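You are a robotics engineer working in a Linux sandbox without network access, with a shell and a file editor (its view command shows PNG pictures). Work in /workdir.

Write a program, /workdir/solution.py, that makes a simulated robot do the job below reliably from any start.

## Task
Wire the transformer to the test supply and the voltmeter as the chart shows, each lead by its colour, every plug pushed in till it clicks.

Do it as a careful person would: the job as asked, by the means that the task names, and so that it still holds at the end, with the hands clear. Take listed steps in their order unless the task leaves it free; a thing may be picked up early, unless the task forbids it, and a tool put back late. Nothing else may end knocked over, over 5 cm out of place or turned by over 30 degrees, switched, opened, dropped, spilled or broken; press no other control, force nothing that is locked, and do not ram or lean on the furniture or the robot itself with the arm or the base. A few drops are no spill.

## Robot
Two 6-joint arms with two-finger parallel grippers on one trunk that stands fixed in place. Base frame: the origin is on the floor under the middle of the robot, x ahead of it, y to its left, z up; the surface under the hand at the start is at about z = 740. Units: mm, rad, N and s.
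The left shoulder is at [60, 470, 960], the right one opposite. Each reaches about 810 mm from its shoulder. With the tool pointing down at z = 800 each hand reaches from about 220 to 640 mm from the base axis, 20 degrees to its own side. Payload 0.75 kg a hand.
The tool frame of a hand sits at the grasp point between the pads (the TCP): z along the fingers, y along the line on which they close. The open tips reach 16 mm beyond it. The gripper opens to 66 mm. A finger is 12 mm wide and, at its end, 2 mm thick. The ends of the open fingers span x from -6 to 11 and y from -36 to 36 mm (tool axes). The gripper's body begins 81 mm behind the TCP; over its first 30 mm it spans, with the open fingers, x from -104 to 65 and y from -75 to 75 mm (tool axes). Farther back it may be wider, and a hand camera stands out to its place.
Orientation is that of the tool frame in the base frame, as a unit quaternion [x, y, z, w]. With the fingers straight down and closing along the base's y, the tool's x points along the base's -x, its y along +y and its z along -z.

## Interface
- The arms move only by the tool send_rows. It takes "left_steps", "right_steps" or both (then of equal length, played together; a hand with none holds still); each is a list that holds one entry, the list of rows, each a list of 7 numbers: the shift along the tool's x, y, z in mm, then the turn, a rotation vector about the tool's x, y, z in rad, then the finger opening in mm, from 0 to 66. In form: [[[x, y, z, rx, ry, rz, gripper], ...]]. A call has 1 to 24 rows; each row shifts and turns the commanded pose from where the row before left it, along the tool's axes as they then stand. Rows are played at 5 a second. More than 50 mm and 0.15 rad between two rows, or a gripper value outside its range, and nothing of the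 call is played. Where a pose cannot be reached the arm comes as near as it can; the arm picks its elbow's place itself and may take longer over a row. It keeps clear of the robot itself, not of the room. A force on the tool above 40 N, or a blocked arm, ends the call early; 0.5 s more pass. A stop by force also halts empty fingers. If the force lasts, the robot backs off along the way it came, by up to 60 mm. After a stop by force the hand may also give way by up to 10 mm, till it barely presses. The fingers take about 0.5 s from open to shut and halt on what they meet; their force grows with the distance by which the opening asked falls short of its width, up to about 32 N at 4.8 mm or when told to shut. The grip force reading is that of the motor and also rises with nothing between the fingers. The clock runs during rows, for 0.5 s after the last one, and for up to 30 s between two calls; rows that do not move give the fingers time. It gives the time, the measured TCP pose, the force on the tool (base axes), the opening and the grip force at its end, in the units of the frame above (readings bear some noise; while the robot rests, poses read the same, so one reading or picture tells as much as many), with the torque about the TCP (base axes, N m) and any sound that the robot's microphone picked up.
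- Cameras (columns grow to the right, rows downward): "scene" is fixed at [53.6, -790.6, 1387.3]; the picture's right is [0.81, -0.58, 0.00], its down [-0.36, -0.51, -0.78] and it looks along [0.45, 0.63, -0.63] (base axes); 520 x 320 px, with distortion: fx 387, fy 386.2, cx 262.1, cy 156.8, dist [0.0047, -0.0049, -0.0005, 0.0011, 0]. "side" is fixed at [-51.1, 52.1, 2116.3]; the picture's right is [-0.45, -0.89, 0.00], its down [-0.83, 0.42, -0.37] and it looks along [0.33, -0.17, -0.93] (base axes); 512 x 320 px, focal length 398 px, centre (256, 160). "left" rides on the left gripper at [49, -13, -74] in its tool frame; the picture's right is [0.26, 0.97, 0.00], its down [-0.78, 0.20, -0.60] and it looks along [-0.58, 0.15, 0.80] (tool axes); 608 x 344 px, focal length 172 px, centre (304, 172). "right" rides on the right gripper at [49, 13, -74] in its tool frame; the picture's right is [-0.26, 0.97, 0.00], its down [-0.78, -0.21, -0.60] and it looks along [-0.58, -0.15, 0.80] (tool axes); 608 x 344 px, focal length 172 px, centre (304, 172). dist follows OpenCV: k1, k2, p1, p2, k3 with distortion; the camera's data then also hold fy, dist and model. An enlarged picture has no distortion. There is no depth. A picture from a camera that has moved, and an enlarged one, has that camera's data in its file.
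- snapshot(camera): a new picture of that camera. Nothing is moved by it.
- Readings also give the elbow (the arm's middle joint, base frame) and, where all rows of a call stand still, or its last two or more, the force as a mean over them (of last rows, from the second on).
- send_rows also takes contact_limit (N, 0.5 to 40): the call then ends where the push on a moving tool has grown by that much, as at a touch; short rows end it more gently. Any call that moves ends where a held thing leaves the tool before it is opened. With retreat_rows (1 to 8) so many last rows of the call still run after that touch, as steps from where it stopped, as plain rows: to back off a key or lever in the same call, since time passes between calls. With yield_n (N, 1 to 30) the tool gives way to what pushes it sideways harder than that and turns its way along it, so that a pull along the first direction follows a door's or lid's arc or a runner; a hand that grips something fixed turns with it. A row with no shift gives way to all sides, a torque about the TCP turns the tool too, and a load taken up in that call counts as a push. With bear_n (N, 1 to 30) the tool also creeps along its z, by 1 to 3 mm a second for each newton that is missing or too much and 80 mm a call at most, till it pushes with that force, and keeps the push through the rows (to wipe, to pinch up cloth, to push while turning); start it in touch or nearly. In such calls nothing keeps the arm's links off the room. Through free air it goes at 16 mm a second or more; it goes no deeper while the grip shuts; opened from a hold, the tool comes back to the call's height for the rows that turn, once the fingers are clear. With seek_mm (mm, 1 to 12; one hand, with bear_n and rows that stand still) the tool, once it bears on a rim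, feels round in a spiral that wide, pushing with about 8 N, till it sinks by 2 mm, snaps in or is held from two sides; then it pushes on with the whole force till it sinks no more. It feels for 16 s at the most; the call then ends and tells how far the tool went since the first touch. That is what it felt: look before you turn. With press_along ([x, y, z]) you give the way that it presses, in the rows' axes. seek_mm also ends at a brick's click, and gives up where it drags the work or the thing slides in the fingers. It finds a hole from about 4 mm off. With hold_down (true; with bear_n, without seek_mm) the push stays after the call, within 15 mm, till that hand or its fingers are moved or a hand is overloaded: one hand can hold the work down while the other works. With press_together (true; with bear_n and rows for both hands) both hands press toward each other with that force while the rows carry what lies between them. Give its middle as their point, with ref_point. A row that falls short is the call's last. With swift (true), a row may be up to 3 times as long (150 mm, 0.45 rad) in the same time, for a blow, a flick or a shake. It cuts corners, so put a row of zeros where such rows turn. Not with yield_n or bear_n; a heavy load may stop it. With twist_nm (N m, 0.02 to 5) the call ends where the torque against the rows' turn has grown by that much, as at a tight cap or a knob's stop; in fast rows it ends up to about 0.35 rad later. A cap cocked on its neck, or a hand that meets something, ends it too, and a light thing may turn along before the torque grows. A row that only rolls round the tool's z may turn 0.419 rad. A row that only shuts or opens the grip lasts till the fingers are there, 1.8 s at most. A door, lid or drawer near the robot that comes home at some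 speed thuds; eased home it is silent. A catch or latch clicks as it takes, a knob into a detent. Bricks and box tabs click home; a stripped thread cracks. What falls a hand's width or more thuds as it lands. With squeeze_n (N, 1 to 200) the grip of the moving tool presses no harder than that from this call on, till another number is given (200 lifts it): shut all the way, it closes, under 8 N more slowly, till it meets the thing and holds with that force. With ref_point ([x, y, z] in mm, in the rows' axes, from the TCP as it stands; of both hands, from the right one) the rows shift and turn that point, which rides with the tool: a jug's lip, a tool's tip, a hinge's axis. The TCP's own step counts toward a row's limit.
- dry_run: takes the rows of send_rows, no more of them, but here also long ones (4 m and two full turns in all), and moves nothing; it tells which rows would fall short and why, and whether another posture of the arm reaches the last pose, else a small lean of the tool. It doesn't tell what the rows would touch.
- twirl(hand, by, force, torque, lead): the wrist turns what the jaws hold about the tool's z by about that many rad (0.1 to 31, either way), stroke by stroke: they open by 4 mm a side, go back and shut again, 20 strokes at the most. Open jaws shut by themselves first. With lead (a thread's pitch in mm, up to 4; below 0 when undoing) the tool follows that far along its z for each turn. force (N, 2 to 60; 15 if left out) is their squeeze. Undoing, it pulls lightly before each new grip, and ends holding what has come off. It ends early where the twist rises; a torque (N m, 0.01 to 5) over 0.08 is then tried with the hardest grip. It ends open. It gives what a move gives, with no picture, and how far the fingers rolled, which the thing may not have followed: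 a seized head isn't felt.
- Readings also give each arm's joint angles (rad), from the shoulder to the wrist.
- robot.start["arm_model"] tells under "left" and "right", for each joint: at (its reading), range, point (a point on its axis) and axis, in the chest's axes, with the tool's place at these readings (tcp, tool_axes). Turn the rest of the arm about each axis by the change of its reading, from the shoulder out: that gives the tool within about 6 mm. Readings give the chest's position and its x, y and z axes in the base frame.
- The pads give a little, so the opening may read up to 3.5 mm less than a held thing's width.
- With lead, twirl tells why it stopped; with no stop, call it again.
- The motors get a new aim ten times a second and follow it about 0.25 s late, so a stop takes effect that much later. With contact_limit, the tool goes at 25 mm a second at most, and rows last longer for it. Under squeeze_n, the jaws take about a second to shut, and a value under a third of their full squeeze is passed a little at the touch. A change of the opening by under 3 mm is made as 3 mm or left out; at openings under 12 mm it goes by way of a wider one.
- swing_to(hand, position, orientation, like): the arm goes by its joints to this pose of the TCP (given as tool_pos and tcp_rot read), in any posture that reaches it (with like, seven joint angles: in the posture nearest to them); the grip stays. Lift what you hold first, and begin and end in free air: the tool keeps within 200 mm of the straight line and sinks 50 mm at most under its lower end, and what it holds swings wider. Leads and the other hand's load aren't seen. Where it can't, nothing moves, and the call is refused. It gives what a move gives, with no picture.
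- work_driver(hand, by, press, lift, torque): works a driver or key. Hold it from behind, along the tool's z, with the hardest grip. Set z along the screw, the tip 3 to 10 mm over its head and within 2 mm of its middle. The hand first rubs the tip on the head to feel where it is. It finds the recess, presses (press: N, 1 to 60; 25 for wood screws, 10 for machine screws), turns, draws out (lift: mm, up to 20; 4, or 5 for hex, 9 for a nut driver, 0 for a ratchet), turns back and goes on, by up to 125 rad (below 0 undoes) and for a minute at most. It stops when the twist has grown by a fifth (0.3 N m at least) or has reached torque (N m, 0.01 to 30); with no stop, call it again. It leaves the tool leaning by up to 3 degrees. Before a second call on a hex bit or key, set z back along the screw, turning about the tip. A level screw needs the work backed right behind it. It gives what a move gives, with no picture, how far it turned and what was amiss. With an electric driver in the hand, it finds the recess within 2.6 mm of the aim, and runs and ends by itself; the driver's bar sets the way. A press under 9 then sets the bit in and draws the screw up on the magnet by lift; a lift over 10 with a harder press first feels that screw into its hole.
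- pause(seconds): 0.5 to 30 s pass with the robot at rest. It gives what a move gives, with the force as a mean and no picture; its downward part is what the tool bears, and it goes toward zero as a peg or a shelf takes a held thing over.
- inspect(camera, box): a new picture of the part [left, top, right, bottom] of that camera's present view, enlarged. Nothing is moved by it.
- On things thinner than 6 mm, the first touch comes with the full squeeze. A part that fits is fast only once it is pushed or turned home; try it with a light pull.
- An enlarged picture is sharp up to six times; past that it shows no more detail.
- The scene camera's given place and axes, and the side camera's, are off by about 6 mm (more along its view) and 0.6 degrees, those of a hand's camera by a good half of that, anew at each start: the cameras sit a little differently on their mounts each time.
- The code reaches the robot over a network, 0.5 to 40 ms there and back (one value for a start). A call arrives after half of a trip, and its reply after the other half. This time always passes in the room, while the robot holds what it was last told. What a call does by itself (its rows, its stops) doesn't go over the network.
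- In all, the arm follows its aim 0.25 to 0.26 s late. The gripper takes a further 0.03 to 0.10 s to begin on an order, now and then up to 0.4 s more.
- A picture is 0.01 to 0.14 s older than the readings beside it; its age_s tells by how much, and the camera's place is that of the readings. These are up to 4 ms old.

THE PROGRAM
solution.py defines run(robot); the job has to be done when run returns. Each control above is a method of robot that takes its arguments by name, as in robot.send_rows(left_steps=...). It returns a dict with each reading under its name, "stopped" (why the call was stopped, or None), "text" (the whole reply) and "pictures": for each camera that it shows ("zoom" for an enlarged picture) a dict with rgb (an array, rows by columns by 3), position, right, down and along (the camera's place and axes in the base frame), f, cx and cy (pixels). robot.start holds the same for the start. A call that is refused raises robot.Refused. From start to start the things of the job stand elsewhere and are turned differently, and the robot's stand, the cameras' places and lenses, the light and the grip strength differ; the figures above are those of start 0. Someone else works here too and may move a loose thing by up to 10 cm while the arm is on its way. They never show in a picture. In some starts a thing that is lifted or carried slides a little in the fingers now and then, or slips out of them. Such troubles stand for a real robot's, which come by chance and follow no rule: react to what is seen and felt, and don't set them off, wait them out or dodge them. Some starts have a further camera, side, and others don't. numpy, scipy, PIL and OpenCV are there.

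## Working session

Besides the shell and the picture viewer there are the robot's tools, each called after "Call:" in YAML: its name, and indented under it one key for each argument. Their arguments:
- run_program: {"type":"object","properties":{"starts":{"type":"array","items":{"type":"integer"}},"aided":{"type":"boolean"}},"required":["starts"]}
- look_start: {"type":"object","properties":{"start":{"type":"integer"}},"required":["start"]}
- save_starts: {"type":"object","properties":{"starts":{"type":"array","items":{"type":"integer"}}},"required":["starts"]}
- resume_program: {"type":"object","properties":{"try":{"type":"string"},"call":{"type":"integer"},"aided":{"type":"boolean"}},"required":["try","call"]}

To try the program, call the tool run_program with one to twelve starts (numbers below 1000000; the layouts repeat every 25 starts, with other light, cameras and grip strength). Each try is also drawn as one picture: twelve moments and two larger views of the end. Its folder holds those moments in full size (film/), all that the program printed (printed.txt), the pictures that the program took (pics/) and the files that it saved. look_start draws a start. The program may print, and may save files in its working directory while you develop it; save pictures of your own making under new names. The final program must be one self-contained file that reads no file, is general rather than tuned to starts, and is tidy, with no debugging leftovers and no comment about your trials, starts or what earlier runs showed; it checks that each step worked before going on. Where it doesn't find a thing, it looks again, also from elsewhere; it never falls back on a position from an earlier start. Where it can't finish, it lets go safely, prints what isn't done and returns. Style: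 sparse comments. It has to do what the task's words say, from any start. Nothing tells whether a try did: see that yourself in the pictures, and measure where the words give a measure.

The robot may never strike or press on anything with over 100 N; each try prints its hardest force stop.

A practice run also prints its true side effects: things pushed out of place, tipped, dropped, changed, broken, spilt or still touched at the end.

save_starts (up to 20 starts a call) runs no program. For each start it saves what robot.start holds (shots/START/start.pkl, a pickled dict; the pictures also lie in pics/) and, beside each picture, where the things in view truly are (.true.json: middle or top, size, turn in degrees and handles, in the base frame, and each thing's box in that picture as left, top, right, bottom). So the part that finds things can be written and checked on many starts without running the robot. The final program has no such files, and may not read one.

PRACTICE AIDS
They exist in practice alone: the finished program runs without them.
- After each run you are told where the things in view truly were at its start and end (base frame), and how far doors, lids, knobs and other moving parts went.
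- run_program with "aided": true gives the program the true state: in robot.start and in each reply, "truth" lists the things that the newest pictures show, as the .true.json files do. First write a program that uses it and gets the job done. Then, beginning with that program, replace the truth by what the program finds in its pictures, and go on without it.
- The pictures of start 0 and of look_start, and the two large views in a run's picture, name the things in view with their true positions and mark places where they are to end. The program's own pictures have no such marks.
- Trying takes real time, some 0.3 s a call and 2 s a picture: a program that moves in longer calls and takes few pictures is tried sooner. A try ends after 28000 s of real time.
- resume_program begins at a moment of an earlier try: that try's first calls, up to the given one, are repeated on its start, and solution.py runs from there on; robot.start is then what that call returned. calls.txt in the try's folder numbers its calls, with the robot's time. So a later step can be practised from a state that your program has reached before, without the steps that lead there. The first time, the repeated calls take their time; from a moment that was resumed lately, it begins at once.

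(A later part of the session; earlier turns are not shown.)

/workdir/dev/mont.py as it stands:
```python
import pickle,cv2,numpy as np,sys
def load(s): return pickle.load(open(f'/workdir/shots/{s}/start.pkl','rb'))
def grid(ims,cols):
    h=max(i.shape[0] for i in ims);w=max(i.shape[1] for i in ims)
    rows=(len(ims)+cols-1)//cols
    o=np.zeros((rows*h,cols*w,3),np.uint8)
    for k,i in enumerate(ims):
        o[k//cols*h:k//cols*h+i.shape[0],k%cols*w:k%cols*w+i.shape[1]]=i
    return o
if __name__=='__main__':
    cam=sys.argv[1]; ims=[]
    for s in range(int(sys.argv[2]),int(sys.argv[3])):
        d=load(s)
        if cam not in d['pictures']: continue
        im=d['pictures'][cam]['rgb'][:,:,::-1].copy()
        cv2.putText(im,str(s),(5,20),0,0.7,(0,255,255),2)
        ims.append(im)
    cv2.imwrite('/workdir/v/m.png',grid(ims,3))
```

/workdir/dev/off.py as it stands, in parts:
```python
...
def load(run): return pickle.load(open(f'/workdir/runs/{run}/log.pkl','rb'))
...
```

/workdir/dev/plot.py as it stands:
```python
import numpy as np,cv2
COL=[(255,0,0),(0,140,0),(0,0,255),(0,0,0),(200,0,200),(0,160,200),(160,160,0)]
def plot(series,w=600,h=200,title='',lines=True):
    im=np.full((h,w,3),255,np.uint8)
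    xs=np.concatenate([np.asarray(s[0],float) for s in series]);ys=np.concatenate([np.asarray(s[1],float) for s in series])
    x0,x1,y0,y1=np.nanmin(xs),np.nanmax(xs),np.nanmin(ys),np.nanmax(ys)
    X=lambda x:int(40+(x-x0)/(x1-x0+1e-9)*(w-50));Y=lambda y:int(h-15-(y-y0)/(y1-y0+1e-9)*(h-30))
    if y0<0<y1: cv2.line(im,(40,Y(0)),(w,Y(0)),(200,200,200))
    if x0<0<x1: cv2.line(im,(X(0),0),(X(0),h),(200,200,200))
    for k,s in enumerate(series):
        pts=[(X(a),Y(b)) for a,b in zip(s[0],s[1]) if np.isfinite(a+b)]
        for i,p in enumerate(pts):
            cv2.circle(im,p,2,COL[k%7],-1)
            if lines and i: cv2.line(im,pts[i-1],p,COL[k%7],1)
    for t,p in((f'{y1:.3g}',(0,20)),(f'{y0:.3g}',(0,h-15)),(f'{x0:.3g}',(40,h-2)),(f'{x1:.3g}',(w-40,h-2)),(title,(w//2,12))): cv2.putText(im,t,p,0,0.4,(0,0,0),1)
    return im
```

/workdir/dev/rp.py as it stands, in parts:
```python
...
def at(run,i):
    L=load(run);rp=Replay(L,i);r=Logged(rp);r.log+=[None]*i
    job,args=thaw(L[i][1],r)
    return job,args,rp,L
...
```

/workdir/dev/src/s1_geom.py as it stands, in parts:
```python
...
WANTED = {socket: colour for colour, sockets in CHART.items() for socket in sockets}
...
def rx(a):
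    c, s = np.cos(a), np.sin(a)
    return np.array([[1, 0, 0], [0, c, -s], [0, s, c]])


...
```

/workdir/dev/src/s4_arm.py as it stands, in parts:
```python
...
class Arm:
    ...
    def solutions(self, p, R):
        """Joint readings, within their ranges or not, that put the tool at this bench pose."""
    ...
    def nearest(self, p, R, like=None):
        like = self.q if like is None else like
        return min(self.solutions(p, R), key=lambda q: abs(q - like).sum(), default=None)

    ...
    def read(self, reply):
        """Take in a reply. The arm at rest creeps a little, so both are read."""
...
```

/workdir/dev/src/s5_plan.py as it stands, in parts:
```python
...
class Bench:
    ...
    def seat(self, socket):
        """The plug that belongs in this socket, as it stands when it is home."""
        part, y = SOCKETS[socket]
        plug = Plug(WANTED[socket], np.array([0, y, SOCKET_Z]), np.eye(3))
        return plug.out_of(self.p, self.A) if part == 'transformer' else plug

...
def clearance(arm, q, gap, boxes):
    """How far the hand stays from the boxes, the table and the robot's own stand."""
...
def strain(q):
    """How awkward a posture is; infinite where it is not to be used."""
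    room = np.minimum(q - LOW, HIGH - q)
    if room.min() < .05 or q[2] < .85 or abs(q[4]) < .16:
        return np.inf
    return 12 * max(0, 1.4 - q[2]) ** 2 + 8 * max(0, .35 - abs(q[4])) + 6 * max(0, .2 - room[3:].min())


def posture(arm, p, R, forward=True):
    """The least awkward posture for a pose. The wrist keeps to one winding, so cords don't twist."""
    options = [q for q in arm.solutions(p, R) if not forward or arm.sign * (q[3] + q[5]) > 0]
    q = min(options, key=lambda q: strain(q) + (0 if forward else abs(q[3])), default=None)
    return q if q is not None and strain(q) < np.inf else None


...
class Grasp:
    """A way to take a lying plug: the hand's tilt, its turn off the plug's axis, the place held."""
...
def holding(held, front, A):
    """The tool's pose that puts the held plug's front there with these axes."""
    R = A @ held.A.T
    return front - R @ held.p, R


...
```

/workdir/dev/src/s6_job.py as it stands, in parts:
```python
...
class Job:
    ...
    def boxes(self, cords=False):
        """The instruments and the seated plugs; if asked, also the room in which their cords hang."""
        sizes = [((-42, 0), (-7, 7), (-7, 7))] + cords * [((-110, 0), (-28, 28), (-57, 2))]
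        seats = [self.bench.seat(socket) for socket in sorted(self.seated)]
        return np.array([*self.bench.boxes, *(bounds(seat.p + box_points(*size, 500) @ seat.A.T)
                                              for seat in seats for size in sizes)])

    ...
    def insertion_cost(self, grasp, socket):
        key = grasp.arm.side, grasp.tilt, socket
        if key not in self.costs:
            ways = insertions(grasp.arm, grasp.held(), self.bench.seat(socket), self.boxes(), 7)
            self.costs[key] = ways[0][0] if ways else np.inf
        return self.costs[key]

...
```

```bash
cd /workdir/dev; cat src/s4*; cat rp.py; cat t.sh
```

```text
# ---------------------------------------------------------------- arms

UPPER_ARM, FOREARM, HAND = np.array([59.55, 0, 300]), 300., 199.7
LOW = np.array([-3.054, -1.815, .035, -3.054, -1.833, -3.054])
HIGH = np.array([3.054, 1.222, 3.107, 3.054, 2.199, 3.054])
# A joint's aim leads it by SAG, and by PLAY in the way that it moves.
SAG = np.array([0, -18, -4, 0, 0, 0]) * 1e-3
PLAY = np.array([4, 18, 9, 3, 6, 3]) * 1e-3
STIFFNESS = np.array([160, 150, 260, 85, 180, 100]) * 1e3
# Spread of: joint zeros, the bench's place, the camera's turn and shift on its mount
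CAL_SIGMA = np.r_[np.radians([1.5, .7, .7, 3.5, 2, 3.5]), 50, 90, 4, np.radians([.35] * 3), 3, 3, 3]
POSE_SIGMA = np.r_[np.radians([.12] * 3), .4, .4, .4]


def camera_axes(picture):
    u, _, vt = np.linalg.svd(np.array([picture['right'], picture['down'], picture['along']]).T)
    return u @ vt


class Arm:
    def __init__(self, robot, side):
        self.robot, self.side = robot, side
        self.sign = 1 if side == 'left' else -1
        start = robot.start
        self.shoulder = np.round(np.array(start['arm_model'][side]['point'][1]) + start['chest position'])
        self.pair, self.clicked = [self], False
        self.read(start)
        self.way, self.sag = np.zeros(6), SAG.copy()
        self.aim, self.grip = self.q.copy(), 66.
        p, R = self.nominal(self.q)
        picture = start['pictures'][side]
        self.mount = R.T @ (picture['position'] - p), R.T @ camera_axes(picture)
        self.lens = picture['f'], np.array([picture['cx'], picture['cy']])
        self.prior = np.zeros(15)
        self.prior[6:9] = -510, 0, -TABLE_Z
        self.cal, self.cov = self.prior.copy(), np.diag(CAL_SIGMA ** 2)
        self.mount_info, self.mount_seen = np.zeros((6, 6)), np.zeros(6)
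        self.sightings = []

    # kinematics

    def nominal(self, q):
        R1 = rz(q[0]) @ ry(q[1])
        R2 = R1 @ ry(q[2])
        R = R2 @ rz(q[3]) @ ry(q[4]) @ rz(q[5])
        return self.shoulder + R1 @ UPPER_ARM + FOREARM * R2[:, 2] + HAND * R[:, 2], R

    def jacobian(self, q):
        R1 = rz(q[0]) @ ry(q[1])
        R2 = R1 @ ry(q[2])
        R3 = R2 @ rz(q[3])
        elbow = self.shoulder + R1 @ UPPER_ARM
        wrist = elbow + FOREARM * R2[:, 2]
        z = (R3 @ ry(q[4]))[:, 2]
        axes = np.array([Z, R1[:, 1], R1[:, 1], R2[:, 2], R3[:, 1], z])
        points = np.array([self.shoulder, self.shoulder, elbow, wrist, wrist, wrist])
        return np.r_[np.cross(axes, wrist + HAND * z - points).T, axes.T]

    def pose(self, q=None, cal=None):
        """The tool in the bench frame."""
        q, cal = self.q if q is None else q, self.cal if cal is None else cal
        p, R = self.nominal(q + cal[:6])
        return p + cal[6:9], R

    def camera(self, q=None, cal=None):
        cal = self.cal if cal is None else cal
        p, R = self.pose(q, cal)
        return p + R @ (self.mount[0] + cal[12:]), R @ rot(cal[9:12]) @ self.mount[1]

    def solutions(self, p, R):
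        """Joint readings, within their ranges or not, that put the tool at this bench pose."""
        w = p - self.cal[6:9] - HAND * R[:, 2] - self.shoulder
        upper, offset = norm(UPPER_ARM), np.arctan2(UPPER_ARM[0], UPPER_ARM[2])
        c = (w @ w - upper ** 2 - FOREARM ** 2) / (2 * upper * FOREARM)
        if abs(c) > 1:
            return []
        waist, bend = np.arctan2(w[1], w[0]), np.arccos(c)
        lean = np.arctan2(np.hypot(w[0], w[1]), w[2]) - np.arctan2(FOREARM * np.sin(bend), upper + FOREARM * c)
        M = (rz(waist) @ ry(lean + bend)).T @ R
        pitch = np.arccos(np.clip(M[2, 2], -1, 1))
        return [wrap(np.array([waist, lean - offset, bend + offset, np.arctan2(s * M[1, 2], s * M[0, 2]), s * pitch,
                               np.arctan2(s * M[2, 1], -s * M[2, 0])]) - self.cal[:6]) for s in (1, -1)]

    def nearest(self, p, R, like=None):
        like = self.q if like is None else like
        return min(self.solutions(p, R), key=lambda q: abs(q - like).sum(), default=None)

    def with_wrist(self, p, q):
        """These wrist angles, and the first three joints changed to bring the tool to p."""
        q = q.copy()
        for _ in range(5):
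            J = self.jacobian(q)[:3, :3]
            q[:3] += np.linalg.solve(J.T @ J + 100 * np.eye(3), J.T @ (p - self.pose(q)[0]))
        return q

    # readings and moves

    def read(self, reply):
        """Take in a reply. The arm at rest creeps a little, so both are read."""
        self.reply = reply
        self.clicked |= 'snap' in str(reply.get('heard'))
        for arm in self.pair:
            joints, p, quaternion, gap, arm.force = (np.array(reply[f'{arm.side}_{key}']) for key in (
                'joint angles', 'tool_pos', 'tcp_rot', 'finger_gap', 'force'))
            arm.q, arm.gap = np.delete(joints, 2) * arm.mirror(), float(gap)
            arm.refine(p, Rotation.from_quat(quaternion).as_matrix())

    def refine(self, p, R):
        """Correct the joint readings to the tool's read pose, which is finer."""
        weight = np.array([10] * 3 + [1200] * 3)
        p0, R0 = self.nominal(self.q)
        J = self.jacobian(self.q) * weight[:, None]
        self.q = self.q + np.linalg.solve(J.T @ J + 1e5 * np.eye(6), J.T @ (np.r_[p - p0, rotvec(R @ R0.T)] * weight))

    def mirror(self):
        return np.array([-self.sign, 1, 1, -self.sign, 1, -self.sign])

    def play(self, aims, **options):
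        """Send these joint aims as rows. Returns False where the arm was stopped."""
        for first in range(0, len(aims), 24):
            part, rows = aims[first:first + 24], []
            p0, R0 = self.nominal(self.aim)
            for aim in part:
                p, R = self.nominal(aim)
                rows.append([*map(float, R0.T @ (p - p0)), *map(float, rotvec(R0.T @ R)), float(self.grip)])
                p0, R0 = p, R
            self.read(self.robot.send_rows(**{self.side + '_steps': [rows]}, **options))
            if self.reply['stopped'] or 'as far as the arm can' in self.reply['text']:
                self.aim, self.way = self.q.copy(), np.zeros(6)
                return False
            self.aim = part[-1]
        return True

    def follow(self, path, speed=20., **options):
        """Move through these joint readings, leading each joint by its play."""
        path = np.array([self.q, *path])
        poses = [self.nominal(q) for q in path]
        cost = [max(norm(b[0] - a[0]) / speed, norm(rotvec(a[1].T @ b[1])) / .09, abs(dq).max() / .15, 1e-6)
                for a, b, dq in zip(poses, poses[1:], np.diff(path, axis=0))]
        total = np.r_[0, np.cumsum(cost)]
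        n = int(np.ceil(total[-1]))
        marks = np.r_[(np.arange(n) + .5) / n, 1] * total[-1] if n > 1 else total[-1:]
        qs = np.array([np.interp(marks, total, column) for column in path.T]).T
        aims, lead, way, last = [], self.aim - self.q, self.way.copy(), self.q.copy()
        for q in qs:
            moves = abs(q - last) > .0012
            turned = moves & (np.sign(q - last) != way)
            way, last = np.where(turned, np.sign(q - last), way), np.where(moves, q, last)
            lead = np.where(turned | (abs(q - self.q) > .15), self.sag + way * PLAY, lead)
            aims.append(np.clip(q + lead, LOW + .004, HIGH - .004))
        self.way = way
        if not self.play(self.spaced(aims), **options):
            return False
        moved = way * (self.q - qs[max(0, len(qs) - 4)] if len(qs) > 3 else self.q - path[0]) > .012
        if not options and abs(self.aim - self.q).max() < .07:
            self.sag[1:3] += (.4 * moved * (self.aim - self.q - way * PLAY - self.sag))[1:3]
        return True

    def spaced(self, aims):
        out = [self.aim]
        for aim in aims:
            (p0, R0), (p1, R1) = self.nominal(out[-1]), self.nominal(aim)
            n = int(max(norm(p1 - p0) / 45, norm(rotvec(R0.T @ R1)) / .135)) + 1
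            out += list(np.linspace(out[-1], aim, n + 1)[1:])
        return out[1:]

    def swing(self, q):
        p, R = self.nominal(q)
        self.read(self.robot.swing_to(
            hand=self.side, position=p.tolist(), orientation=Rotation.from_matrix(R).as_quat().tolist(),
            like=np.insert(q * self.mirror(), 2, 0).tolist()))
        self.aim, self.way = q.copy(), np.zeros(6)

    def path(self, start, q, via=()):
        """Postures on the way from start to q, the tool on straight lines through the via points."""
        points = np.array([self.pose(start)[0], *via, self.pose(q)[0]])
        total = np.r_[0, np.cumsum(norm(np.diff(points, axis=0)) + 1e-3)]
        shares = np.union1d(np.linspace(0, 1, 17)[1:], total[1:] / total[-1])
        path = [self.with_wrist(np.array([np.interp(u * total[-1], total, c) for c in points.T]),
                                start + u * (q - start)) for u in shares]
        return path[:-1] + [q]

    def line(self, p, R=None, speed=15., **options):
        """A straight move of the tool."""
        p0, R0 = self.pose()
        turn = np.zeros(3) if R is None else rotvec(R @ R0.T)
        n = int(max(norm(p - p0) / 12, norm(turn) / .08)) + 1
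        path = [self.q]
        for u in np.arange(1, n + 1) / n:
            q = self.nearest(p0 + u * (p - p0), rot(u * turn) @ R0, path[-1])
            if q is None:
                return False
            path.append(q)
        return self.follow(path[1:], speed, **options)

    def relax(self):
        self.way = np.zeros(6)
        return self.play(self.spaced([self.q + self.sag]))

    def fingers(self, opening):
        self.grip = opening
        return self.play([self.aim] * 3)

    # pictures and calibration

    def look(self, at=None, width=200):
        """A picture, enlarged round a bench point if one is given."""
        t, R = self.camera()
        if at is None:
            picture = self.robot.snapshot(camera=self.side)['pictures'][self.side]
        else:
            f, c = self.lens
            d = (at - t) @ R
            half = width / 2 * c / c[0]
            middle = np.clip(c + f * d[:2] / max(d[2], 1), half, 2 * c - half)
            box = [int(round(v)) for v in (*(middle - half), *(middle + half))]
            picture = self.robot.inspect(camera=self.side, box=box)['pictures']['zoom']
        R = camera_axes(picture) @ self.mount[1].T
        self.refine(picture['position'] - R @ self.mount[0], R)
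        view = View(picture, *self.camera())
        view.open = view.mask.copy()
        p, R = self.pose()
        for side in (-1, 1):
            for piece in (FINGER_TIP, FINGER_ROOT):
                view.hide(p + finger(piece, self.gap, side) @ R.T, .004 if self.mount_info.any() else .05)
        view.hide(p + np.array([[x, y, -62] for x in (-14, 25) for y in (-85, 85)]) @ R.T)
        return view

    def hidden(self, q, points):
        """How many of these bench points the open fingers would hide from the camera."""
        p, R = self.pose(q)
        t, C = self.mount

        def pixels(P):
            d = (P - t) @ C
            return (d[:, :2] / np.maximum(d[:, 2:], 1)).astype(np.float32)

        hulls = [cv2.convexHull(pixels(finger(FINGER_TIP, 66, side))) for side in (-1, 1)]
        return sum(cv2.pointPolygonTest(hull, tuple(map(float, uv)), True) > -.05
                   for hull in hulls for uv in pixels((points - p) @ R))

    def check_fingers(self, view):
        """Find the camera's place on its mount from the open fingers' edges."""
        edges, pose, mask = finger_edges(self.gap), (view.t, view.R), view.mask
        view.t, view.R, view.mask = *self.mount, view.open
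        edges.slide(view, 14)
        ok, seen, H = edges.fit(view, np.diag(CAL_SIGMA[9:] ** 2), (8, 6, 4, 3, 2))
        if ok.sum() > .8 * len(ok):
            x = np.r_[rotvec(view.R @ self.mount[1].T), view.t - self.mount[0]]
            self.mount_seen, self.mount_info = x, np.linalg.inv(
                np.linalg.inv(H + np.diag(CAL_SIGMA[9:] ** -2.) / 9) + np.diag([1e-6] * 3 + [.1] * 3))
            self.calibrate()
        (view.t, view.R), view.mask = pose, mask

    def camera_slopes(self, q):
        t, R = self.camera(q)
        steps = np.diag(CAL_SIGMA * 1e-3)
        moved = [self.camera(q, self.cal + step) for step in steps]
        turns = rotvec(np.array([m[1] for m in moved]) @ R.T)
        return t, R, (np.c_[turns, np.array([m[0] for m in moved]) - t] / steps.sum(1)[:, None]).T

    def calibrate(self):
        for _ in range(3 if len(self.sightings) < 6 else 1):
            H = np.diag(CAL_SIGMA ** -2.)
            g = H @ (self.prior - self.cal)
            H[9:, 9:] += self.mount_info
            g[9:] += self.mount_info @ (self.mount_seen - self.cal[9:])
            for q, t_seen, R_seen, info in self.sightings:
                t, R, J = self.camera_slopes(q)
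                r = np.r_[rotvec(R_seen @ R.T), t_seen - t]
                w = 1 / (1 + r @ info @ r / 25) if len(self.sightings) > 5 else 1
                H += w * J.T @ info @ J
                g += w * J.T @ info @ r
            self.cov = np.linalg.inv(H)
            self.cal = self.cal + self.cov @ g

    def sight_panels(self, view, edges):
        """Fit the instruments' fronts in the view and learn from it. Returns whether they fit."""
        t, R, J = self.camera_slopes(self.q)
        cov = 2 * J @ self.cov @ J.T + np.diag(4 * POSE_SIGMA ** 2)
        doubt = np.sqrt(np.trace(cov[:3, :3]) + np.trace(cov[3:, 3:]) / (t[0] ** 2 + t[2] ** 2))
        for attempt in range(4):
            view.t, view.R = t, R
            if attempt and doubt < .041:
                cov, doubt = cov * (.041 / doubt) ** 2, .041
            if doubt > .04 and match_sketch(view, cov) < .5:
                continue
            edges.slide(view, min(.035, 1.5 * doubt) * view.f)
            ok, seen, H = edges.fit(view, cov, (6, 5, 4, 3, 2.5, 2) if doubt > .015 else (4, 3, 2))
            view.fit = ok.sum(), seen.sum(), doubt  # DEV
            share = ok.sum() / max(1, seen.sum())
            if ok.sum() > 70 and share > (.66 if doubt > .015 else .5) or ok.sum() > 30 and share > .8 and doubt < .02:
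                info = np.linalg.inv(np.linalg.inv(H + np.linalg.inv(cov) / 100) + np.diag(POSE_SIGMA ** 2))
                self.sightings.append((self.q.copy(), view.t, view.R, info))
                self.calibrate()
                return True
        view.t, view.R = t, R
        return False

exec(open('off.py').read())
exec(open('devlib.py').read())
class End(Exception): pass
class Replay:
    class Refused(Exception): pass
    def __init__(s,L,i): s.L=L;s.i=i;s.start=L[0][2];s.stop=10**9
    def __getattr__(s,name):
        def call(**kw):
            s.i+=1
            while s.L[s.i][2] is None: s.i+=1
            if s.L[s.i][0]!=name or s.i>s.stop: raise End(f'{s.i} {name} vs {s.L[s.i][0]}')
            return s.L[s.i][2]
        return call
def at(run,i):
    L=load(run);rp=Replay(L,i);r=Logged(rp);r.log+=[None]*i
    job,args=thaw(L[i][1],r)
    return job,args,rp,L
def draw_map(job,extra=()):
    im=np.full(MAP_POINTS.shape[:2]+(3,),220,np.uint8)
    C=dict(brown=(20,70,140),blue=(255,60,0),green=(0,170,0),black=(0,0,0),red=(0,0,255))
    for c,m in job.cords.items(): im[m]=C[c]
    im=cv2.resize(im,None,fx=2,fy=2,interpolation=0)
    px=lambda P:(int((P[1]-MAP_Y)/MAP_STEP*2),int((P[0]-MAP_X)/MAP_STEP*2))
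    for lo,hi in job.boxes(): cv2.rectangle(im,px(lo),px(hi),(120,120,120),1)
    for c,ps in job.loose.items():
        for p in ps: cv2.arrowedLine(im,px(p.at(-30)),px(p.at(13)),(255,0,255),1)
    for P in extra: cv2.circle(im,px(P),3,(0,200,255),-1)
    return im[:480,250:1450][::-1,::-1].copy()
#!/bin/bash
# t.sh run...: only what is unusual
for r in "$@"; do echo "== $r"; python - $r <<'Q'
import sys,re
prev='';ns=[];Fs=[];ds=[]
for l in open(f'/workdir/runs/{sys.argv[1]}/printed.txt'):
    l=l.rstrip()
    if not l or re.match(r'(left|right) \d',l): continue
    m=re.match(r'  push (\w+) \[.*?\] (\d+) (.*?) ?(E.*)?$',l)
    if m:
        t=m[3].split();F=[float(x.split(',')[-1]) for x in t];ns.append(len(t));Fs.append(int(max(F+[0])));d=float(t[-1].split(':')[1].split(',')[0]) if t else 0;ds.append(d)
        if m[1]=='True' and len(t)<36 and 11<d<15: continue
        l=f'  push {m[1]} @{m[2]} n{len(t)} last {t[-1] if t else ""} maxF {max(F+[0]):.0f} {m[4] or ""}'
    elif re.match(r'  (see|near|held|down)',l) or re.match(r'  sight \w+ True',l) or re.match(r'  transformer \d',l): continue
    elif l.startswith('  stand'):
        m=re.search(r'\[ *(\S+)',l)
        if m and 'None' not in l and abs(float(m[1]))<2.2: continue
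    elif re.match(r'(brown|blue|green|red|black) ',l): prev=l;continue
    if prev: print(re.sub(r' +',' ',prev).replace("'",'')[:150]);prev=''
    l=re.sub(r' \(the readings.*','',l);l=re.sub(r' +',' ',l).replace("'",'')
    print(l[:170])
print(' n',*ns,'F',*Fs)
Q
done
```

```bash
cd /workdir/dev; ls ../runs | tail -12; ./t.sh 028_36 2>&1 | head -70; cat off.py | head -40; cat devlib.py
```

```text
027_start33
027_start40
027_start44
027_start46
028_start27
028_start35
028_start36
028_start39
028_start41
028_start43
028_start47
028_start56
== 028_36
Traceback (most recent call last):
  File "<stdin>", line 3, in <module>
FileNotFoundError: [Errno 2] No such file or directory: '/workdir/runs/028_36/printed.txt'
import glob,pickle,sys,time
for f in sorted(glob.glob('/workdir/dev/src/s*.py')): exec(compile(open(f).read(),f,'exec'))
from mont import grid
from plot import plot
np.set_printoptions(precision=2,suppress=True,linewidth=220)
def load(run): return pickle.load(open(f'/workdir/runs/{run}/log.pkl','rb'))
class Fake:
    def __init__(s,L): s.start=L[0][2]
def lags(run):
    L=load(run);A={h:Arm(Fake(L),h) for h in('left','right')};cmd={h:None for h in A};out=[]
    for i,(n,kw,r) in enumerate(L):
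        if n=='swing_to': h=kw['hand'];cmd[h]=(np.array(kw['position']),Rotation.from_quat(kw['orientation']).as_matrix());dq=None
        elif n=='send_rows':
            h='left' if 'left_steps' in kw else 'right'
            if cmd[h] is None: A[h].read(r);continue
            p,R=cmd[h];hist=[(p,R)]
            for row in kw[h+'_steps'][0]: p=p+R@row[:3];R=R@rot(np.array(row[3:6]));hist.append((p,R))
            cmd[h]=(p,R)
        else: continue
        a=A[h];a.cal[:]=0;q0=a.q.copy();a.read(r)
        if r['stopped'] or 'as far' in r['text']: cmd[h]=None;continue
        aim=a.nearest(*cmd[h])
        if aim is None: continue
        out.append((i,n,h,a.q.copy(),a.q-q0,aim-a.q,np.array(r[h+'_force'])))
    return out
import pickle,time,io
np.set_printoptions(precision=2,suppress=True,linewidth=220)
class Logged:
    def __init__(s,robot):
        s.robot=robot;s.start=robot.start;s.Refused=robot.Refused;s.log=[('start',{},dict(robot.start))];s.truth=robot.start.get('truth');s.calls=0;s.truth0=s.truth
    def __getattr__(s,name):
        def call(**kw):
            s.calls+=1;r=getattr(s.robot,name)(**kw);s.log.append((name,kw,dict(r)))
            if r.get('truth'): s.truth=r['truth']
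            if r.get('stopped'): print('  STOP',len(s.log)-1,r['stopped'][:200])
            elif 'as far as' in r.get('text',''): print('  SHORT',len(s.log)-1,r['text'][:300])
            return r
        return call
    def error(s,plug):
        T=s.truth
        if not T: return ''
        tr=[t for t in (s.truth0 or [])+T if 'transf' in t['name']]
        c=[t for t in T if t['name']==plug.colour+' plug']
        if not tr or not c: return ''
        o=np.array(tr[-1]['centre'])+[-68,-3.5,0];o[2]=740
        t=min(c,key=lambda t:norm(np.array(t['centre'])-o-plug.at(-13)))
        return 'E%s y%.0f p%.0f/%.0f'%((plug.at(-13.2)-np.array(t['centre'])+o).round(1),np.degrees(wrap(np.radians(plug.yaw-t['yaw']-90))),np.degrees(np.arcsin(plug.axis[2])),90-t['tilt'])
    def note(s,kind,**kw): s.log.append((kind,kw,None))
    def check(s,job,name,*args): s.log.append(('check',dict(name=name,calls=s.calls,truth=s.truth0,state=freeze((job,args),s)),None))
    def save(s): pickle.dump(s.log,open('log.pkl','wb'))
def freeze(obj,robot):
    class P(pickle.Pickler):
        def persistent_id(p,o):
            if o is robot: return 'robot'
            if isinstance(o,type) and o.__name__ in('Job','Arm','Plug','Grasp','Edges','Bench'): return o.__name__
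    f=io.BytesIO();P(f).dump(obj);return f.getvalue()
def thaw(kw,robot):
    class U(pickle.Unpickler):
        def persistent_load(u,k): return robot if k=='robot' else globals()[k]
    robot.truth0=kw['truth'];robot.calls=kw['calls']
    return U(io.BytesIO(kw['state'])).load()
def run(robot):
    import traceback
    r=Logged(robot)
    try: main(r) if 'main' in globals() else Job(r).work()
    except Exception: print(traceback.format_exc()[-1500:])
    r.save();print('\n'*3000)
```

```bash
cd /workdir/dev; ./t.sh 028_start36 2>&1 | head -70; python - <<'E'
exec(open('rp.py').read())
L=load('028_start36')
print([(i,kw['name'],kw['calls']) for i,(n,kw,r) in enumerate(L) if n=='check' and kw['name']=='step'])
E
```

```text
== 028_start36
blue [-74. 223. 8.] -25 c0.0 -> supply N (left, 25, 0) t 49.5 80
setback: the plug does not lie in the fingers as it should
 at 105
green [-61. 48. 7.] -34 c0.8 -> supply earth (left, 35, 0) t 200.3 287
 push True @382 n23 last 20:15.4,-0.9,0.6,22 maxF 26 E[ 0.9 -1.3 0.5] y-1 p0/1
 transformer at [-1.32 -0.35 0. ] -0.1
blue [-73. 291. 7.] 9 c0.0 -> primary 0 None t 391.3 582
 relocate 9.5 left 0 0 True -49.3 [-108.99 284.37 5.75] 9 -> [-149.91 283.58 5.75] 591
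blue [-176. 316. 8.] 65 c0.0 -> primary 0 None t 425.2 617
 relocate 8.7 left 30 0 True -18 [-178.51 311.89 7.29] 65 -> [-100. 140. 6.47] 626
blue [-124. 133. 7.] -66 c0.8 -> primary 0 None t 461.8 652
 relocate 11.6 left 15 -25 True -119.3 [-148.19 234.21 10.24] -71 -> [-225.47 177.41 10.24] 663
blue [-171. 203. 7.] -121 c0.3 -> primary 0 None t 510.3 689
 relocate 9.9 left 15 0 True -69.3 [-138.4 248.56 8.62] -136 -> [-181.48 290.12 8.62] 698
black [-148. -266. 6.] 24 c0.0 -> voltmeter COM (right, 30, 24) t 662.7 892
 go room 5 need 9 [ 0.67 0.32 2.18 -1.02 0.45 -1.59]
blue [-163. 279. 7.] -167 c0.0 -> primary 0 None t 779.9 1062
 relocate 10.2 left 15 25 True -49.3 [-127.73 285.13 8.32] -177 -> [-261. 266.89 8.32] 1071
 STOP 1085 stopped in row 7 (left hand): the force on the tool passed its limit at 40 N
setback: the lead or the hand caught on something
 at 1086
 transformer at [-1.05 0.24 0. ] -0.0
blue [-186. 261. 7.] -174 c0.0 -> primary 0 None t 829.9 1103
 relocate 10.2 left 15 25 True -49.3 [-149.9 264.98 5.94] -179 -> [-284.13 245.07 5.94] 1112
blue [-183. 234. 8.] -166 c0.0 -> primary 0 None t 877.0 1140
 relocate 11.7 left 15 0 True -149.3 [-70.14 272.88 9.59] -67 -> [-79.4 194.59 9.59] 1149
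blue [-202. 229. 7.] -150 c0.0 -> primary 0 None t 916.5 1175
 relocate 9.4 left 15 0 True -8 [-206.23 226.21 6.67] -150 -> [-100. 140. 6.47] 1184
blue [-114. 148. 7.] -39 c0.7 -> primary 0 None t 963.3 1212
 relocate 11.5 left 30 -25 True -114.3 [-158.89 232.53 8.15] -76 -> [-242.34 186.13 8.15] 1223
setback: the fingers shut to 0.0 mm, not on the blue lead
 at 1235
blue [-121. 135. 6.] -54 c1.0 -> primary 0 None t 1006.6 1243
 relocate 11.7 left 30 -25 True -124.3 [-149.71 237.11 8.18] -69 -> [-225.39 174. 8.18] 1254
 sight left False 6 23 [0. 0. 0.]
not done: the blue plug is not seen to be home in primary 0
time 1082.0 1072.6
 n 16 21 23 21 17 20 16 20 20 F 30 20 26 29 25 27 22 25 29
[(72, 'step', 57), (113, 'step', 88), (191, 'step', 138), (278, 'step', 193), (386, 'step', 263), (478, 'step', 322), (575, 'step', 387), (611, 'step', 416), (646, 'step', 444), (683, 'step', 474), (719, 'step', 503), (806, 'step', 558), (883, 'step', 608), (970, 'step', 663), (1055, 'step', 717), (1093, 'step', 748), (1133, 'step', 780), (1169, 'step', 809), (1206, 'step', 839), (1237, 'step', 863)]
```

```bash
cd /workdir/dev; cat > g1.py <<'E'
exec(open('rp.py').read())
job,args,rp,L=at('028_start36',575)
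print(job.seated)
for a in job.arms:
    print(a.side,a.cal[6:9])
    for tilt in (20,25,30,35,40):
        print(tilt,[ '%.1f'%job.insertion_cost(Grasp(a,tilt),s) for s in WANTED])
print(list(WANTED))
a=job.arms[0];seat=job.bench.seat('primary 0')
for tilt in (25,30,35,40):
  held=Grasp(a,tilt).held()
  for roll in np.arange(-40,41,10):
    A=seat.A@rx(np.radians(roll));p,R=holding(held,seat.p,A)
    q=posture(a,p,R)
    q2=a.nearest(p-40*seat.axis,R,q) if q is not None else None
    print(tilt,roll,[s.round(2) for s in a.solutions(p,R)][:2] if q is None else (q.round(2),round(strain(q),2),round(clearance(a,q,20,job.boxes()),1),q2.round(2),round(strain(q2),2),round(clearance(a,q2,20,job.boxes()),1)))
E
python g1.py; python lay.py 2>/dev/null | head -30
```

```text
{'supply N', 'supply L', 'primary 230 V', 'transformer earth', 'supply earth'}
left [-521.92  100.77 -742.43]
20 ['inf', 'inf', 'inf', 'inf', 'inf', 'inf', 'inf', 'inf', 'inf', 'inf']
25 ['inf', 'inf', 'inf', 'inf', 'inf', 'inf', 'inf', 'inf', 'inf', 'inf']
30 ['inf', 'inf', 'inf', 'inf', 'inf', 'inf', 'inf', 'inf', 'inf', 'inf']
35 ['inf', 'inf', 'inf', 'inf', 'inf', 'inf', 'inf', 'inf', 'inf', 'inf']
40 ['inf', 'inf', 'inf', '3.4', 'inf', 'inf', 'inf', 'inf', 'inf', 'inf']
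right [-517.03  102.39 -740.18]
20 ['inf', 'inf', 'inf', '2.2', 'inf', 'inf', 'inf', '0.0', 'inf', '0.0']
25 ['inf', 'inf', 'inf', '1.7', 'inf', 'inf', '1.2', '0.0', '1.8', '0.0']
30 ['inf', 'inf', 'inf', '1.5', 'inf', 'inf', '0.9', '0.0', '1.2', '0.0']
35 ['inf', 'inf', 'inf', '1.3', 'inf', 'inf', '0.1', '0.0', '0.2', '0.0']
40 ['inf', 'inf', 'inf', '1.2', 'inf', 'inf', '0.1', '0.0', '0.1', '0.0']
['supply L', 'primary 230 V', 'supply N', 'primary 0', 'supply earth', 'transformer earth', 'voltmeter COM', 'secondary 0', 'voltmeter V', 'secondary 24 V']
25 -40 (array([-0.83,  0.9 ,  1.26, -0.42,  0.21,  2.51]), np.float64(1.37), np.float64(-2.4), array([-0.89,  0.82,  1.42, -0.33,  0.11,  2.38]), inf, np.float64(18.5))
25 -30 (array([-0.86,  0.93,  1.12,  0.04,  0.43,  2.11]), np.float64(0.91), np.float64(1.6), array([-0.92,  0.84,  1.29,  0.17,  0.36,  1.95]), np.float64(0.14), np.float64(18.4))
25 -20 (array([-0.9 ,  1.  ,  0.93,  0.19,  0.7 ,  2.05]), np.float64(2.62), np.float64(3.1), array([-0.96,  0.9 ,  1.13,  0.27,  0.62,  1.92]), np.float64(0.9), np.float64(18.7))
25 -10 [array([-0.93,  1.13,  0.64,  0.26,  1.01,  2.07]), array([-0.93,  1.13,  0.64, -2.88, -0.99, -1.07])]
25 0 []
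25 10 []
25 20 []
25 30 []
25 40 []
30 -40 [array([-0.86,  0.89,  1.3 ,  0.19,  0.12,  1.89]), array([-0.86,  0.89,  1.3 , -2.95, -0.1 , -1.25])]
30 -30 (array([-0.89,  0.92,  1.17,  0.32,  0.37,  1.83]), np.float64(0.61), np.float64(1.4), array([-0.96,  0.84,  1.33,  0.53,  0.32,  1.58]), np.float64(0.29), np.float64(19.5))
30 -20 (array([-0.93,  0.98,  1.  ,  0.36,  0.63,  1.88]), np.float64(1.92), np.float64(4.6), array([-0.99,  0.89,  1.17,  0.46,  0.58,  1.72]), np.float64(0.61), np.float64(19.7))
30 -10 [array([-0.96,  1.09,  0.75,  0.39,  0.91,  1.96]), array([-0.96,  1.09,  0.75, -2.75, -0.9 , -1.18])]
30 0 []
30 10 []
30 20 []
30 30 []
30 40 []
35 -40 [array([-0.89,  0.89,  1.33,  1.24,  0.14,  0.82]), array([-0.89,  0.89,  1.33, -1.9 , -0.12, -2.32])]
35 -30 (array([-0.92,  0.92,  1.21,  0.67,  0.35,  1.48]), np.float64(0.45), np.float64(1.4), array([-0.99,  0.85,  1.36,  0.9 ,  0.33,  1.2 ]), np.float64(0.15), np.float64(20.6))
35 -20 (array([-0.95,  0.97,  1.05,  0.56,  0.59,  1.68]), np.float64(1.46), np.float64(5.0), array([-1.01,  0.89,  1.21,  0.68,  0.56,  1.51]), np.float64(0.43), np.float64(20.7))
35 -10 [array([-0.98,  1.06,  0.83,  0.53,  0.85,  1.83]), array([-0.98,  1.06,  0.83, -2.61, -0.83, -1.32])]
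35 0 [array([-1.01,  1.24,  0.46,  0.53,  1.16,  1.99]), array([-1.01,  1.24,  0.46, -2.62, -1.15, -1.15])]
35 10 []
35 20 []
35 30 []
35 40 []
40 -40 (array([-0.93,  0.9 ,  1.34,  1.64,  0.24,  0.4 ]), np.float64(0.95), np.float64(-2.7), array([-0.99,  0.84,  1.47,  1.82,  0.3 ,  0.17]), np.float64(0.4), np.float64(20.5))
40 -30 (array([-0.95,  0.92,  1.23,  1.01,  0.37,  1.13]), np.float64(0.33), np.float64(1.5), array([-1.02,  0.86,  1.37,  1.19,  0.39,  0.89]), np.float64(0.01), np.float64(21.3))
40 -20 (array([-0.98,  0.97,  1.09,  0.78,  0.58,  1.47]), np.float64(1.17), np.float64(4.9), array([-1.04,  0.9 ,  1.24,  0.89,  0.57,  1.29]), np.float64(0.32), np.float64(21.2))
40 -10 (array([-1.  ,  1.05,  0.9 ,  0.69,  0.81,  1.68]), np.float64(3.05), np.float64(7.5), array([-1.07,  0.97,  1.07,  0.76,  0.78,  1.54]), np.float64(1.32), np.float64(21.5))
40 0 [array([-1.03,  1.19,  0.61,  0.65,  1.07,  1.87]), array([-1.03,  1.19,  0.61, -2.49, -1.05, -1.27])]
40 10 []
40 20 []
40 30 []
40 40 []
```

```bash
cd /workdir/dev; grep -h -B6 -A1 "does not lie" ../runs/028_start*/printed.txt ../runs/027_start*/printed.txt | cut -c1-150; echo; grep -h "sight" ../runs/028_start*/printed.txt ../runs/027_start*/printed.txt | awk '{print $3, ($4<31?"<=30":($4<71?"31-70":">70"))}' | sort | uniq -c;  grep "sight.*False" ../runs/028_start*/printed.txt ../runs/027_start*/printed.txt | cut -c9-100; cat d9.py
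```

```text
  down 0 [ 0.4  0.4 -0.4] [-8.2 15.4  7.1]
  held [31.3 -0.4 32.2] ax 35.0 -0.8 0.73 0.67 E[-2.2  0.4  0. ] y0 p0/0 351
  held [32.1 -0.3 31.4] ax 31.6 -0.8 0.79 0.84 E[-0.9 -0.  -0.2] y1 p4/0 355
  sight right False 68 145 [0. 0. 0.]
  sight left True 115 115 [-0.1 -0.  -0.5]
  held [31.8  0.1 31.2] ax 31.7 -0.8 0.76 1.00 E[-1.6 -0.9  0.4] y0 p0/3 361
setback: the plug does not lie in the fingers as it should
  at 362
--
  held [36.4 -0.3 27.1] ax 25.0 -0.6 0.79 0.81 E[-0.1 -0.5  0.1] y-0 p0/0 93
  held [37.2 -0.5 25.3] ax 21.8 -0.8 0.79 0.96 E[-0.8 -0.5  0.7] y1 p3/0 97
  sight right True 192 192 [ 0.5  0.2 -0. ]
  held [36.4 -0.4 35.3] ax 37.1 -0.6 0.51 0.29 E[ 3.6 -0.6 -1.6] y0 p-16/4 102
  sight left True 109 109 [-0.5 -0.1 -0.9]
  held [36.6 -0.6 25.1] ax 21.9 -0.9 0.69 0.93 E[-1.6 -0.3  0.9] y0 p-0/4 104
setback: the plug does not lie in the fingers as it should
  at 105
--
  held [38.8 -1.3 23.4] ax 20.1 -1.6 0.56 0.82 E[-1.7 -0.3 -0.5] y0 p-0/1 631
  held [38.7 -1.3 23.4] ax 21.1 -1.7 0.47 0.78 E[-1.8 -0.2 -0.1] y-0 p-1/1 635
  sight right True 76 76 [-0.1 -0.4 -0.4]
  held [30.9 -1.3 17.7] ax 13.7 -2.2 0.18 0.53 E[-12.2  -0.5  -0.4] y1 p7/0 640
  sight left False 16 17 [0. 0. 0.]
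  held [29.2 -1.  17.3] ax 13.8 -1.9 0.27 0.50 E[-12.5  -0.5  -1. ] y1 p7/0 642
setback: the plug does not lie in the fingers as it should
  at 643
--
  down 0 [ 0.9 -0.   0.3] [-8.1  9.3  6.9]
  held [33.2  1.  29.5] ax 29.9 -0.1 0.75 0.79 E[-1.5  0.4  0. ] y-0 p-0/2 95
  held [33.8  0.9 28.3] ax 27.9 -0.3 0.75 0.99 E[-1.4  0.   0.6] y0 p2/2 99
  sight right False 56 57 [0. 0. 0.]
  sight left True 187 187 [ 0.2 -0.1 -0.4]
  held [33.8  1.  28.4] ax 27.9 -0.4 0.70 0.95 E[-1.8 -1.1 -0.5] y1 p0/3 105
setback: the plug does not lie in the fingers as it should
  at 106
--
  down 0 [-0.8 -0.4 -0.7] [-10.8  -2.1   8.3]
  held [34.6 -0.5 30.6] ax 30.3 -0.7 0.77 0.81 E[-3.  -0.2 -0.4] y0 p-0/0 922
  held [35.6 -0.2 28.9] ax 26.1 -0.1 0.84 0.95 E[-1.8 -0.7  0.2] y-0 p4/0 926
  sight left False 144 342 [0. 0. 0.]
  sight right True 98 98 [-0.1 -0.2 -0. ]
  held [35.5  0.1 28.9] ax 26.1 -0.0 0.73 0.99 E[-1.7 -0.4  0.5] y-0 p0/3 932
setback: the plug does not lie in the fingers as it should
  at 933

     25 False 31-70
     15 False <=30
      1 False >70
     33 True 31-70
    454 True >70
028_start27/printed.txt:  sight right False 68 145 [0. 0. 0.]
028_start27/printed.txt:  sight right False 28 28 [0. 0. 0.]
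028_start27/printed.txt:  sight left False 27 28 [0. 0. 0.]
028_start35/printed.txt:  sight right False 30 30 [0. 0. 0.]
028_start35/printed.txt:  sight left False 8 24 [0. 0. 0.]
028_start36/printed.txt:  sight left False 6 23 [0. 0. 0.]
028_start39/printed.txt:  sight left False 28 28 [0. 0. 0.]
028_start41/printed.txt:  sight left False 28 29 [0. 0. 0.]
028_start43/printed.txt:  sight left False 27 27 [0. 0. 0.]
028_start47/printed.txt:  sight left False 27 30 [0. 0. 0.]
028_start56/printed.txt:  sight left False 16 17 [0. 0. 0.]
028_start56/printed.txt:  sight right False 26 28 [0. 0. 0.]
028_start56/printed.txt:  sight left False 26 26 [0. 0. 0.]
027_start25/printed.txt:  sight right False 56 57 [0. 0. 0.]
027_start25/printed.txt:  sight right False 62 62 [0. 0. 0.]
027_start25/printed.txt:  sight right False 39 39 [0. 0. 0.]
027_start25/printed.txt:  sight right False 54 54 [0. 0. 0.]
027_start25/printed.txt:  sight left False 32 33 [0. 0. 0.]
027_start32/printed.txt:  sight left False 67 73 [0. 0. 0.]
027_start32/printed.txt:  sight left False 144 342 [0. 0. 0.]
027_start32/printed.txt:  sight right False 41 45 [0. 0. 0.]
027_start32/printed.txt:  sight right False 49 53 [0. 0. 0.]
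027_start32/printed.txt:  sight left False 20 32 [0. 0. 0.]
027_start33/printed.txt:  sight right False 37 37 [0. 0. 0.]
027_start33/printed.txt:  sight left False 67 68 [0. 0. 0.]
027_start33/printed.txt:  sight left False 22 38 [0. 0. 0.]
027_start40/printed.txt:  sight right False 64 64 [0. 0. 0.]
027_start40/printed.txt:  sight right False 47 47 [0. 0. 0.]
027_start40/printed.txt:  sight left False 55 56 [0. 0. 0.]
027_start44/printed.txt:  sight right False 54 56 [0. 0. 0.]
027_start44/printed.txt:  sight right False 68 75 [0. 0. 0.]
027_start44/printed.txt:  sight left False 49 51 [0. 0. 0.]
027_start44/printed.txt:  sight right False 46 47 [0. 0. 0.]
027_start44/printed.txt:  sight right False 57 60 [0. 0. 0.]
027_start44/printed.txt:  sight right False 41 43 [0. 0. 0.]
027_start44/printed.txt:  sight right False 55 56 [0. 0. 0.]
027_start44/printed.txt:  sight left False 28 32 [0. 0. 0.]
027_start46/printed.txt:  sight left False 65 67 [0. 0. 0.]
027_start46/printed.txt:  sight right False 44 44 [0. 0. 0.]
027_start46/printed.txt:  sight right False 67 68 [0. 0. 0.]
027_start46/printed.txt:  sight left False 44 44 [0. 0. 0.]
exec(open('off.py').read())
# usage: d9.py cols scale run:lo-hi ...
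ims=[]
for a in sys.argv[3:]:
    run,rg=a.split(':');lo,hi=map(int,rg.split('-'));L=load(run)
    for i,(n,kw,r) in enumerate(L):
        if n in('inspect','snapshot') and lo<=i<=hi:
            im=list(r['pictures'].values())[0]['rgb'][::-1,::-1,::-1].copy()
            cv2.putText(im,f"{run[-2:]}:{i} {kw['camera']}",(5,20),0,.7,(0,0,255),2);ims.append(cv2.resize(im,(608,344)))
sc=float(sys.argv[2]);cv2.imwrite('../v/m.png',cv2.resize(grid(ims,int(sys.argv[1])),None,fx=sc,fy=sc,interpolation=cv2.INTER_AREA))
```

```bash
cd /workdir/dev; python d9.py 3 0.8 028_start36:99-104 028_start27:356-361 028_start56:636-642 027_start32:927-932
```

```text
(no output)
```

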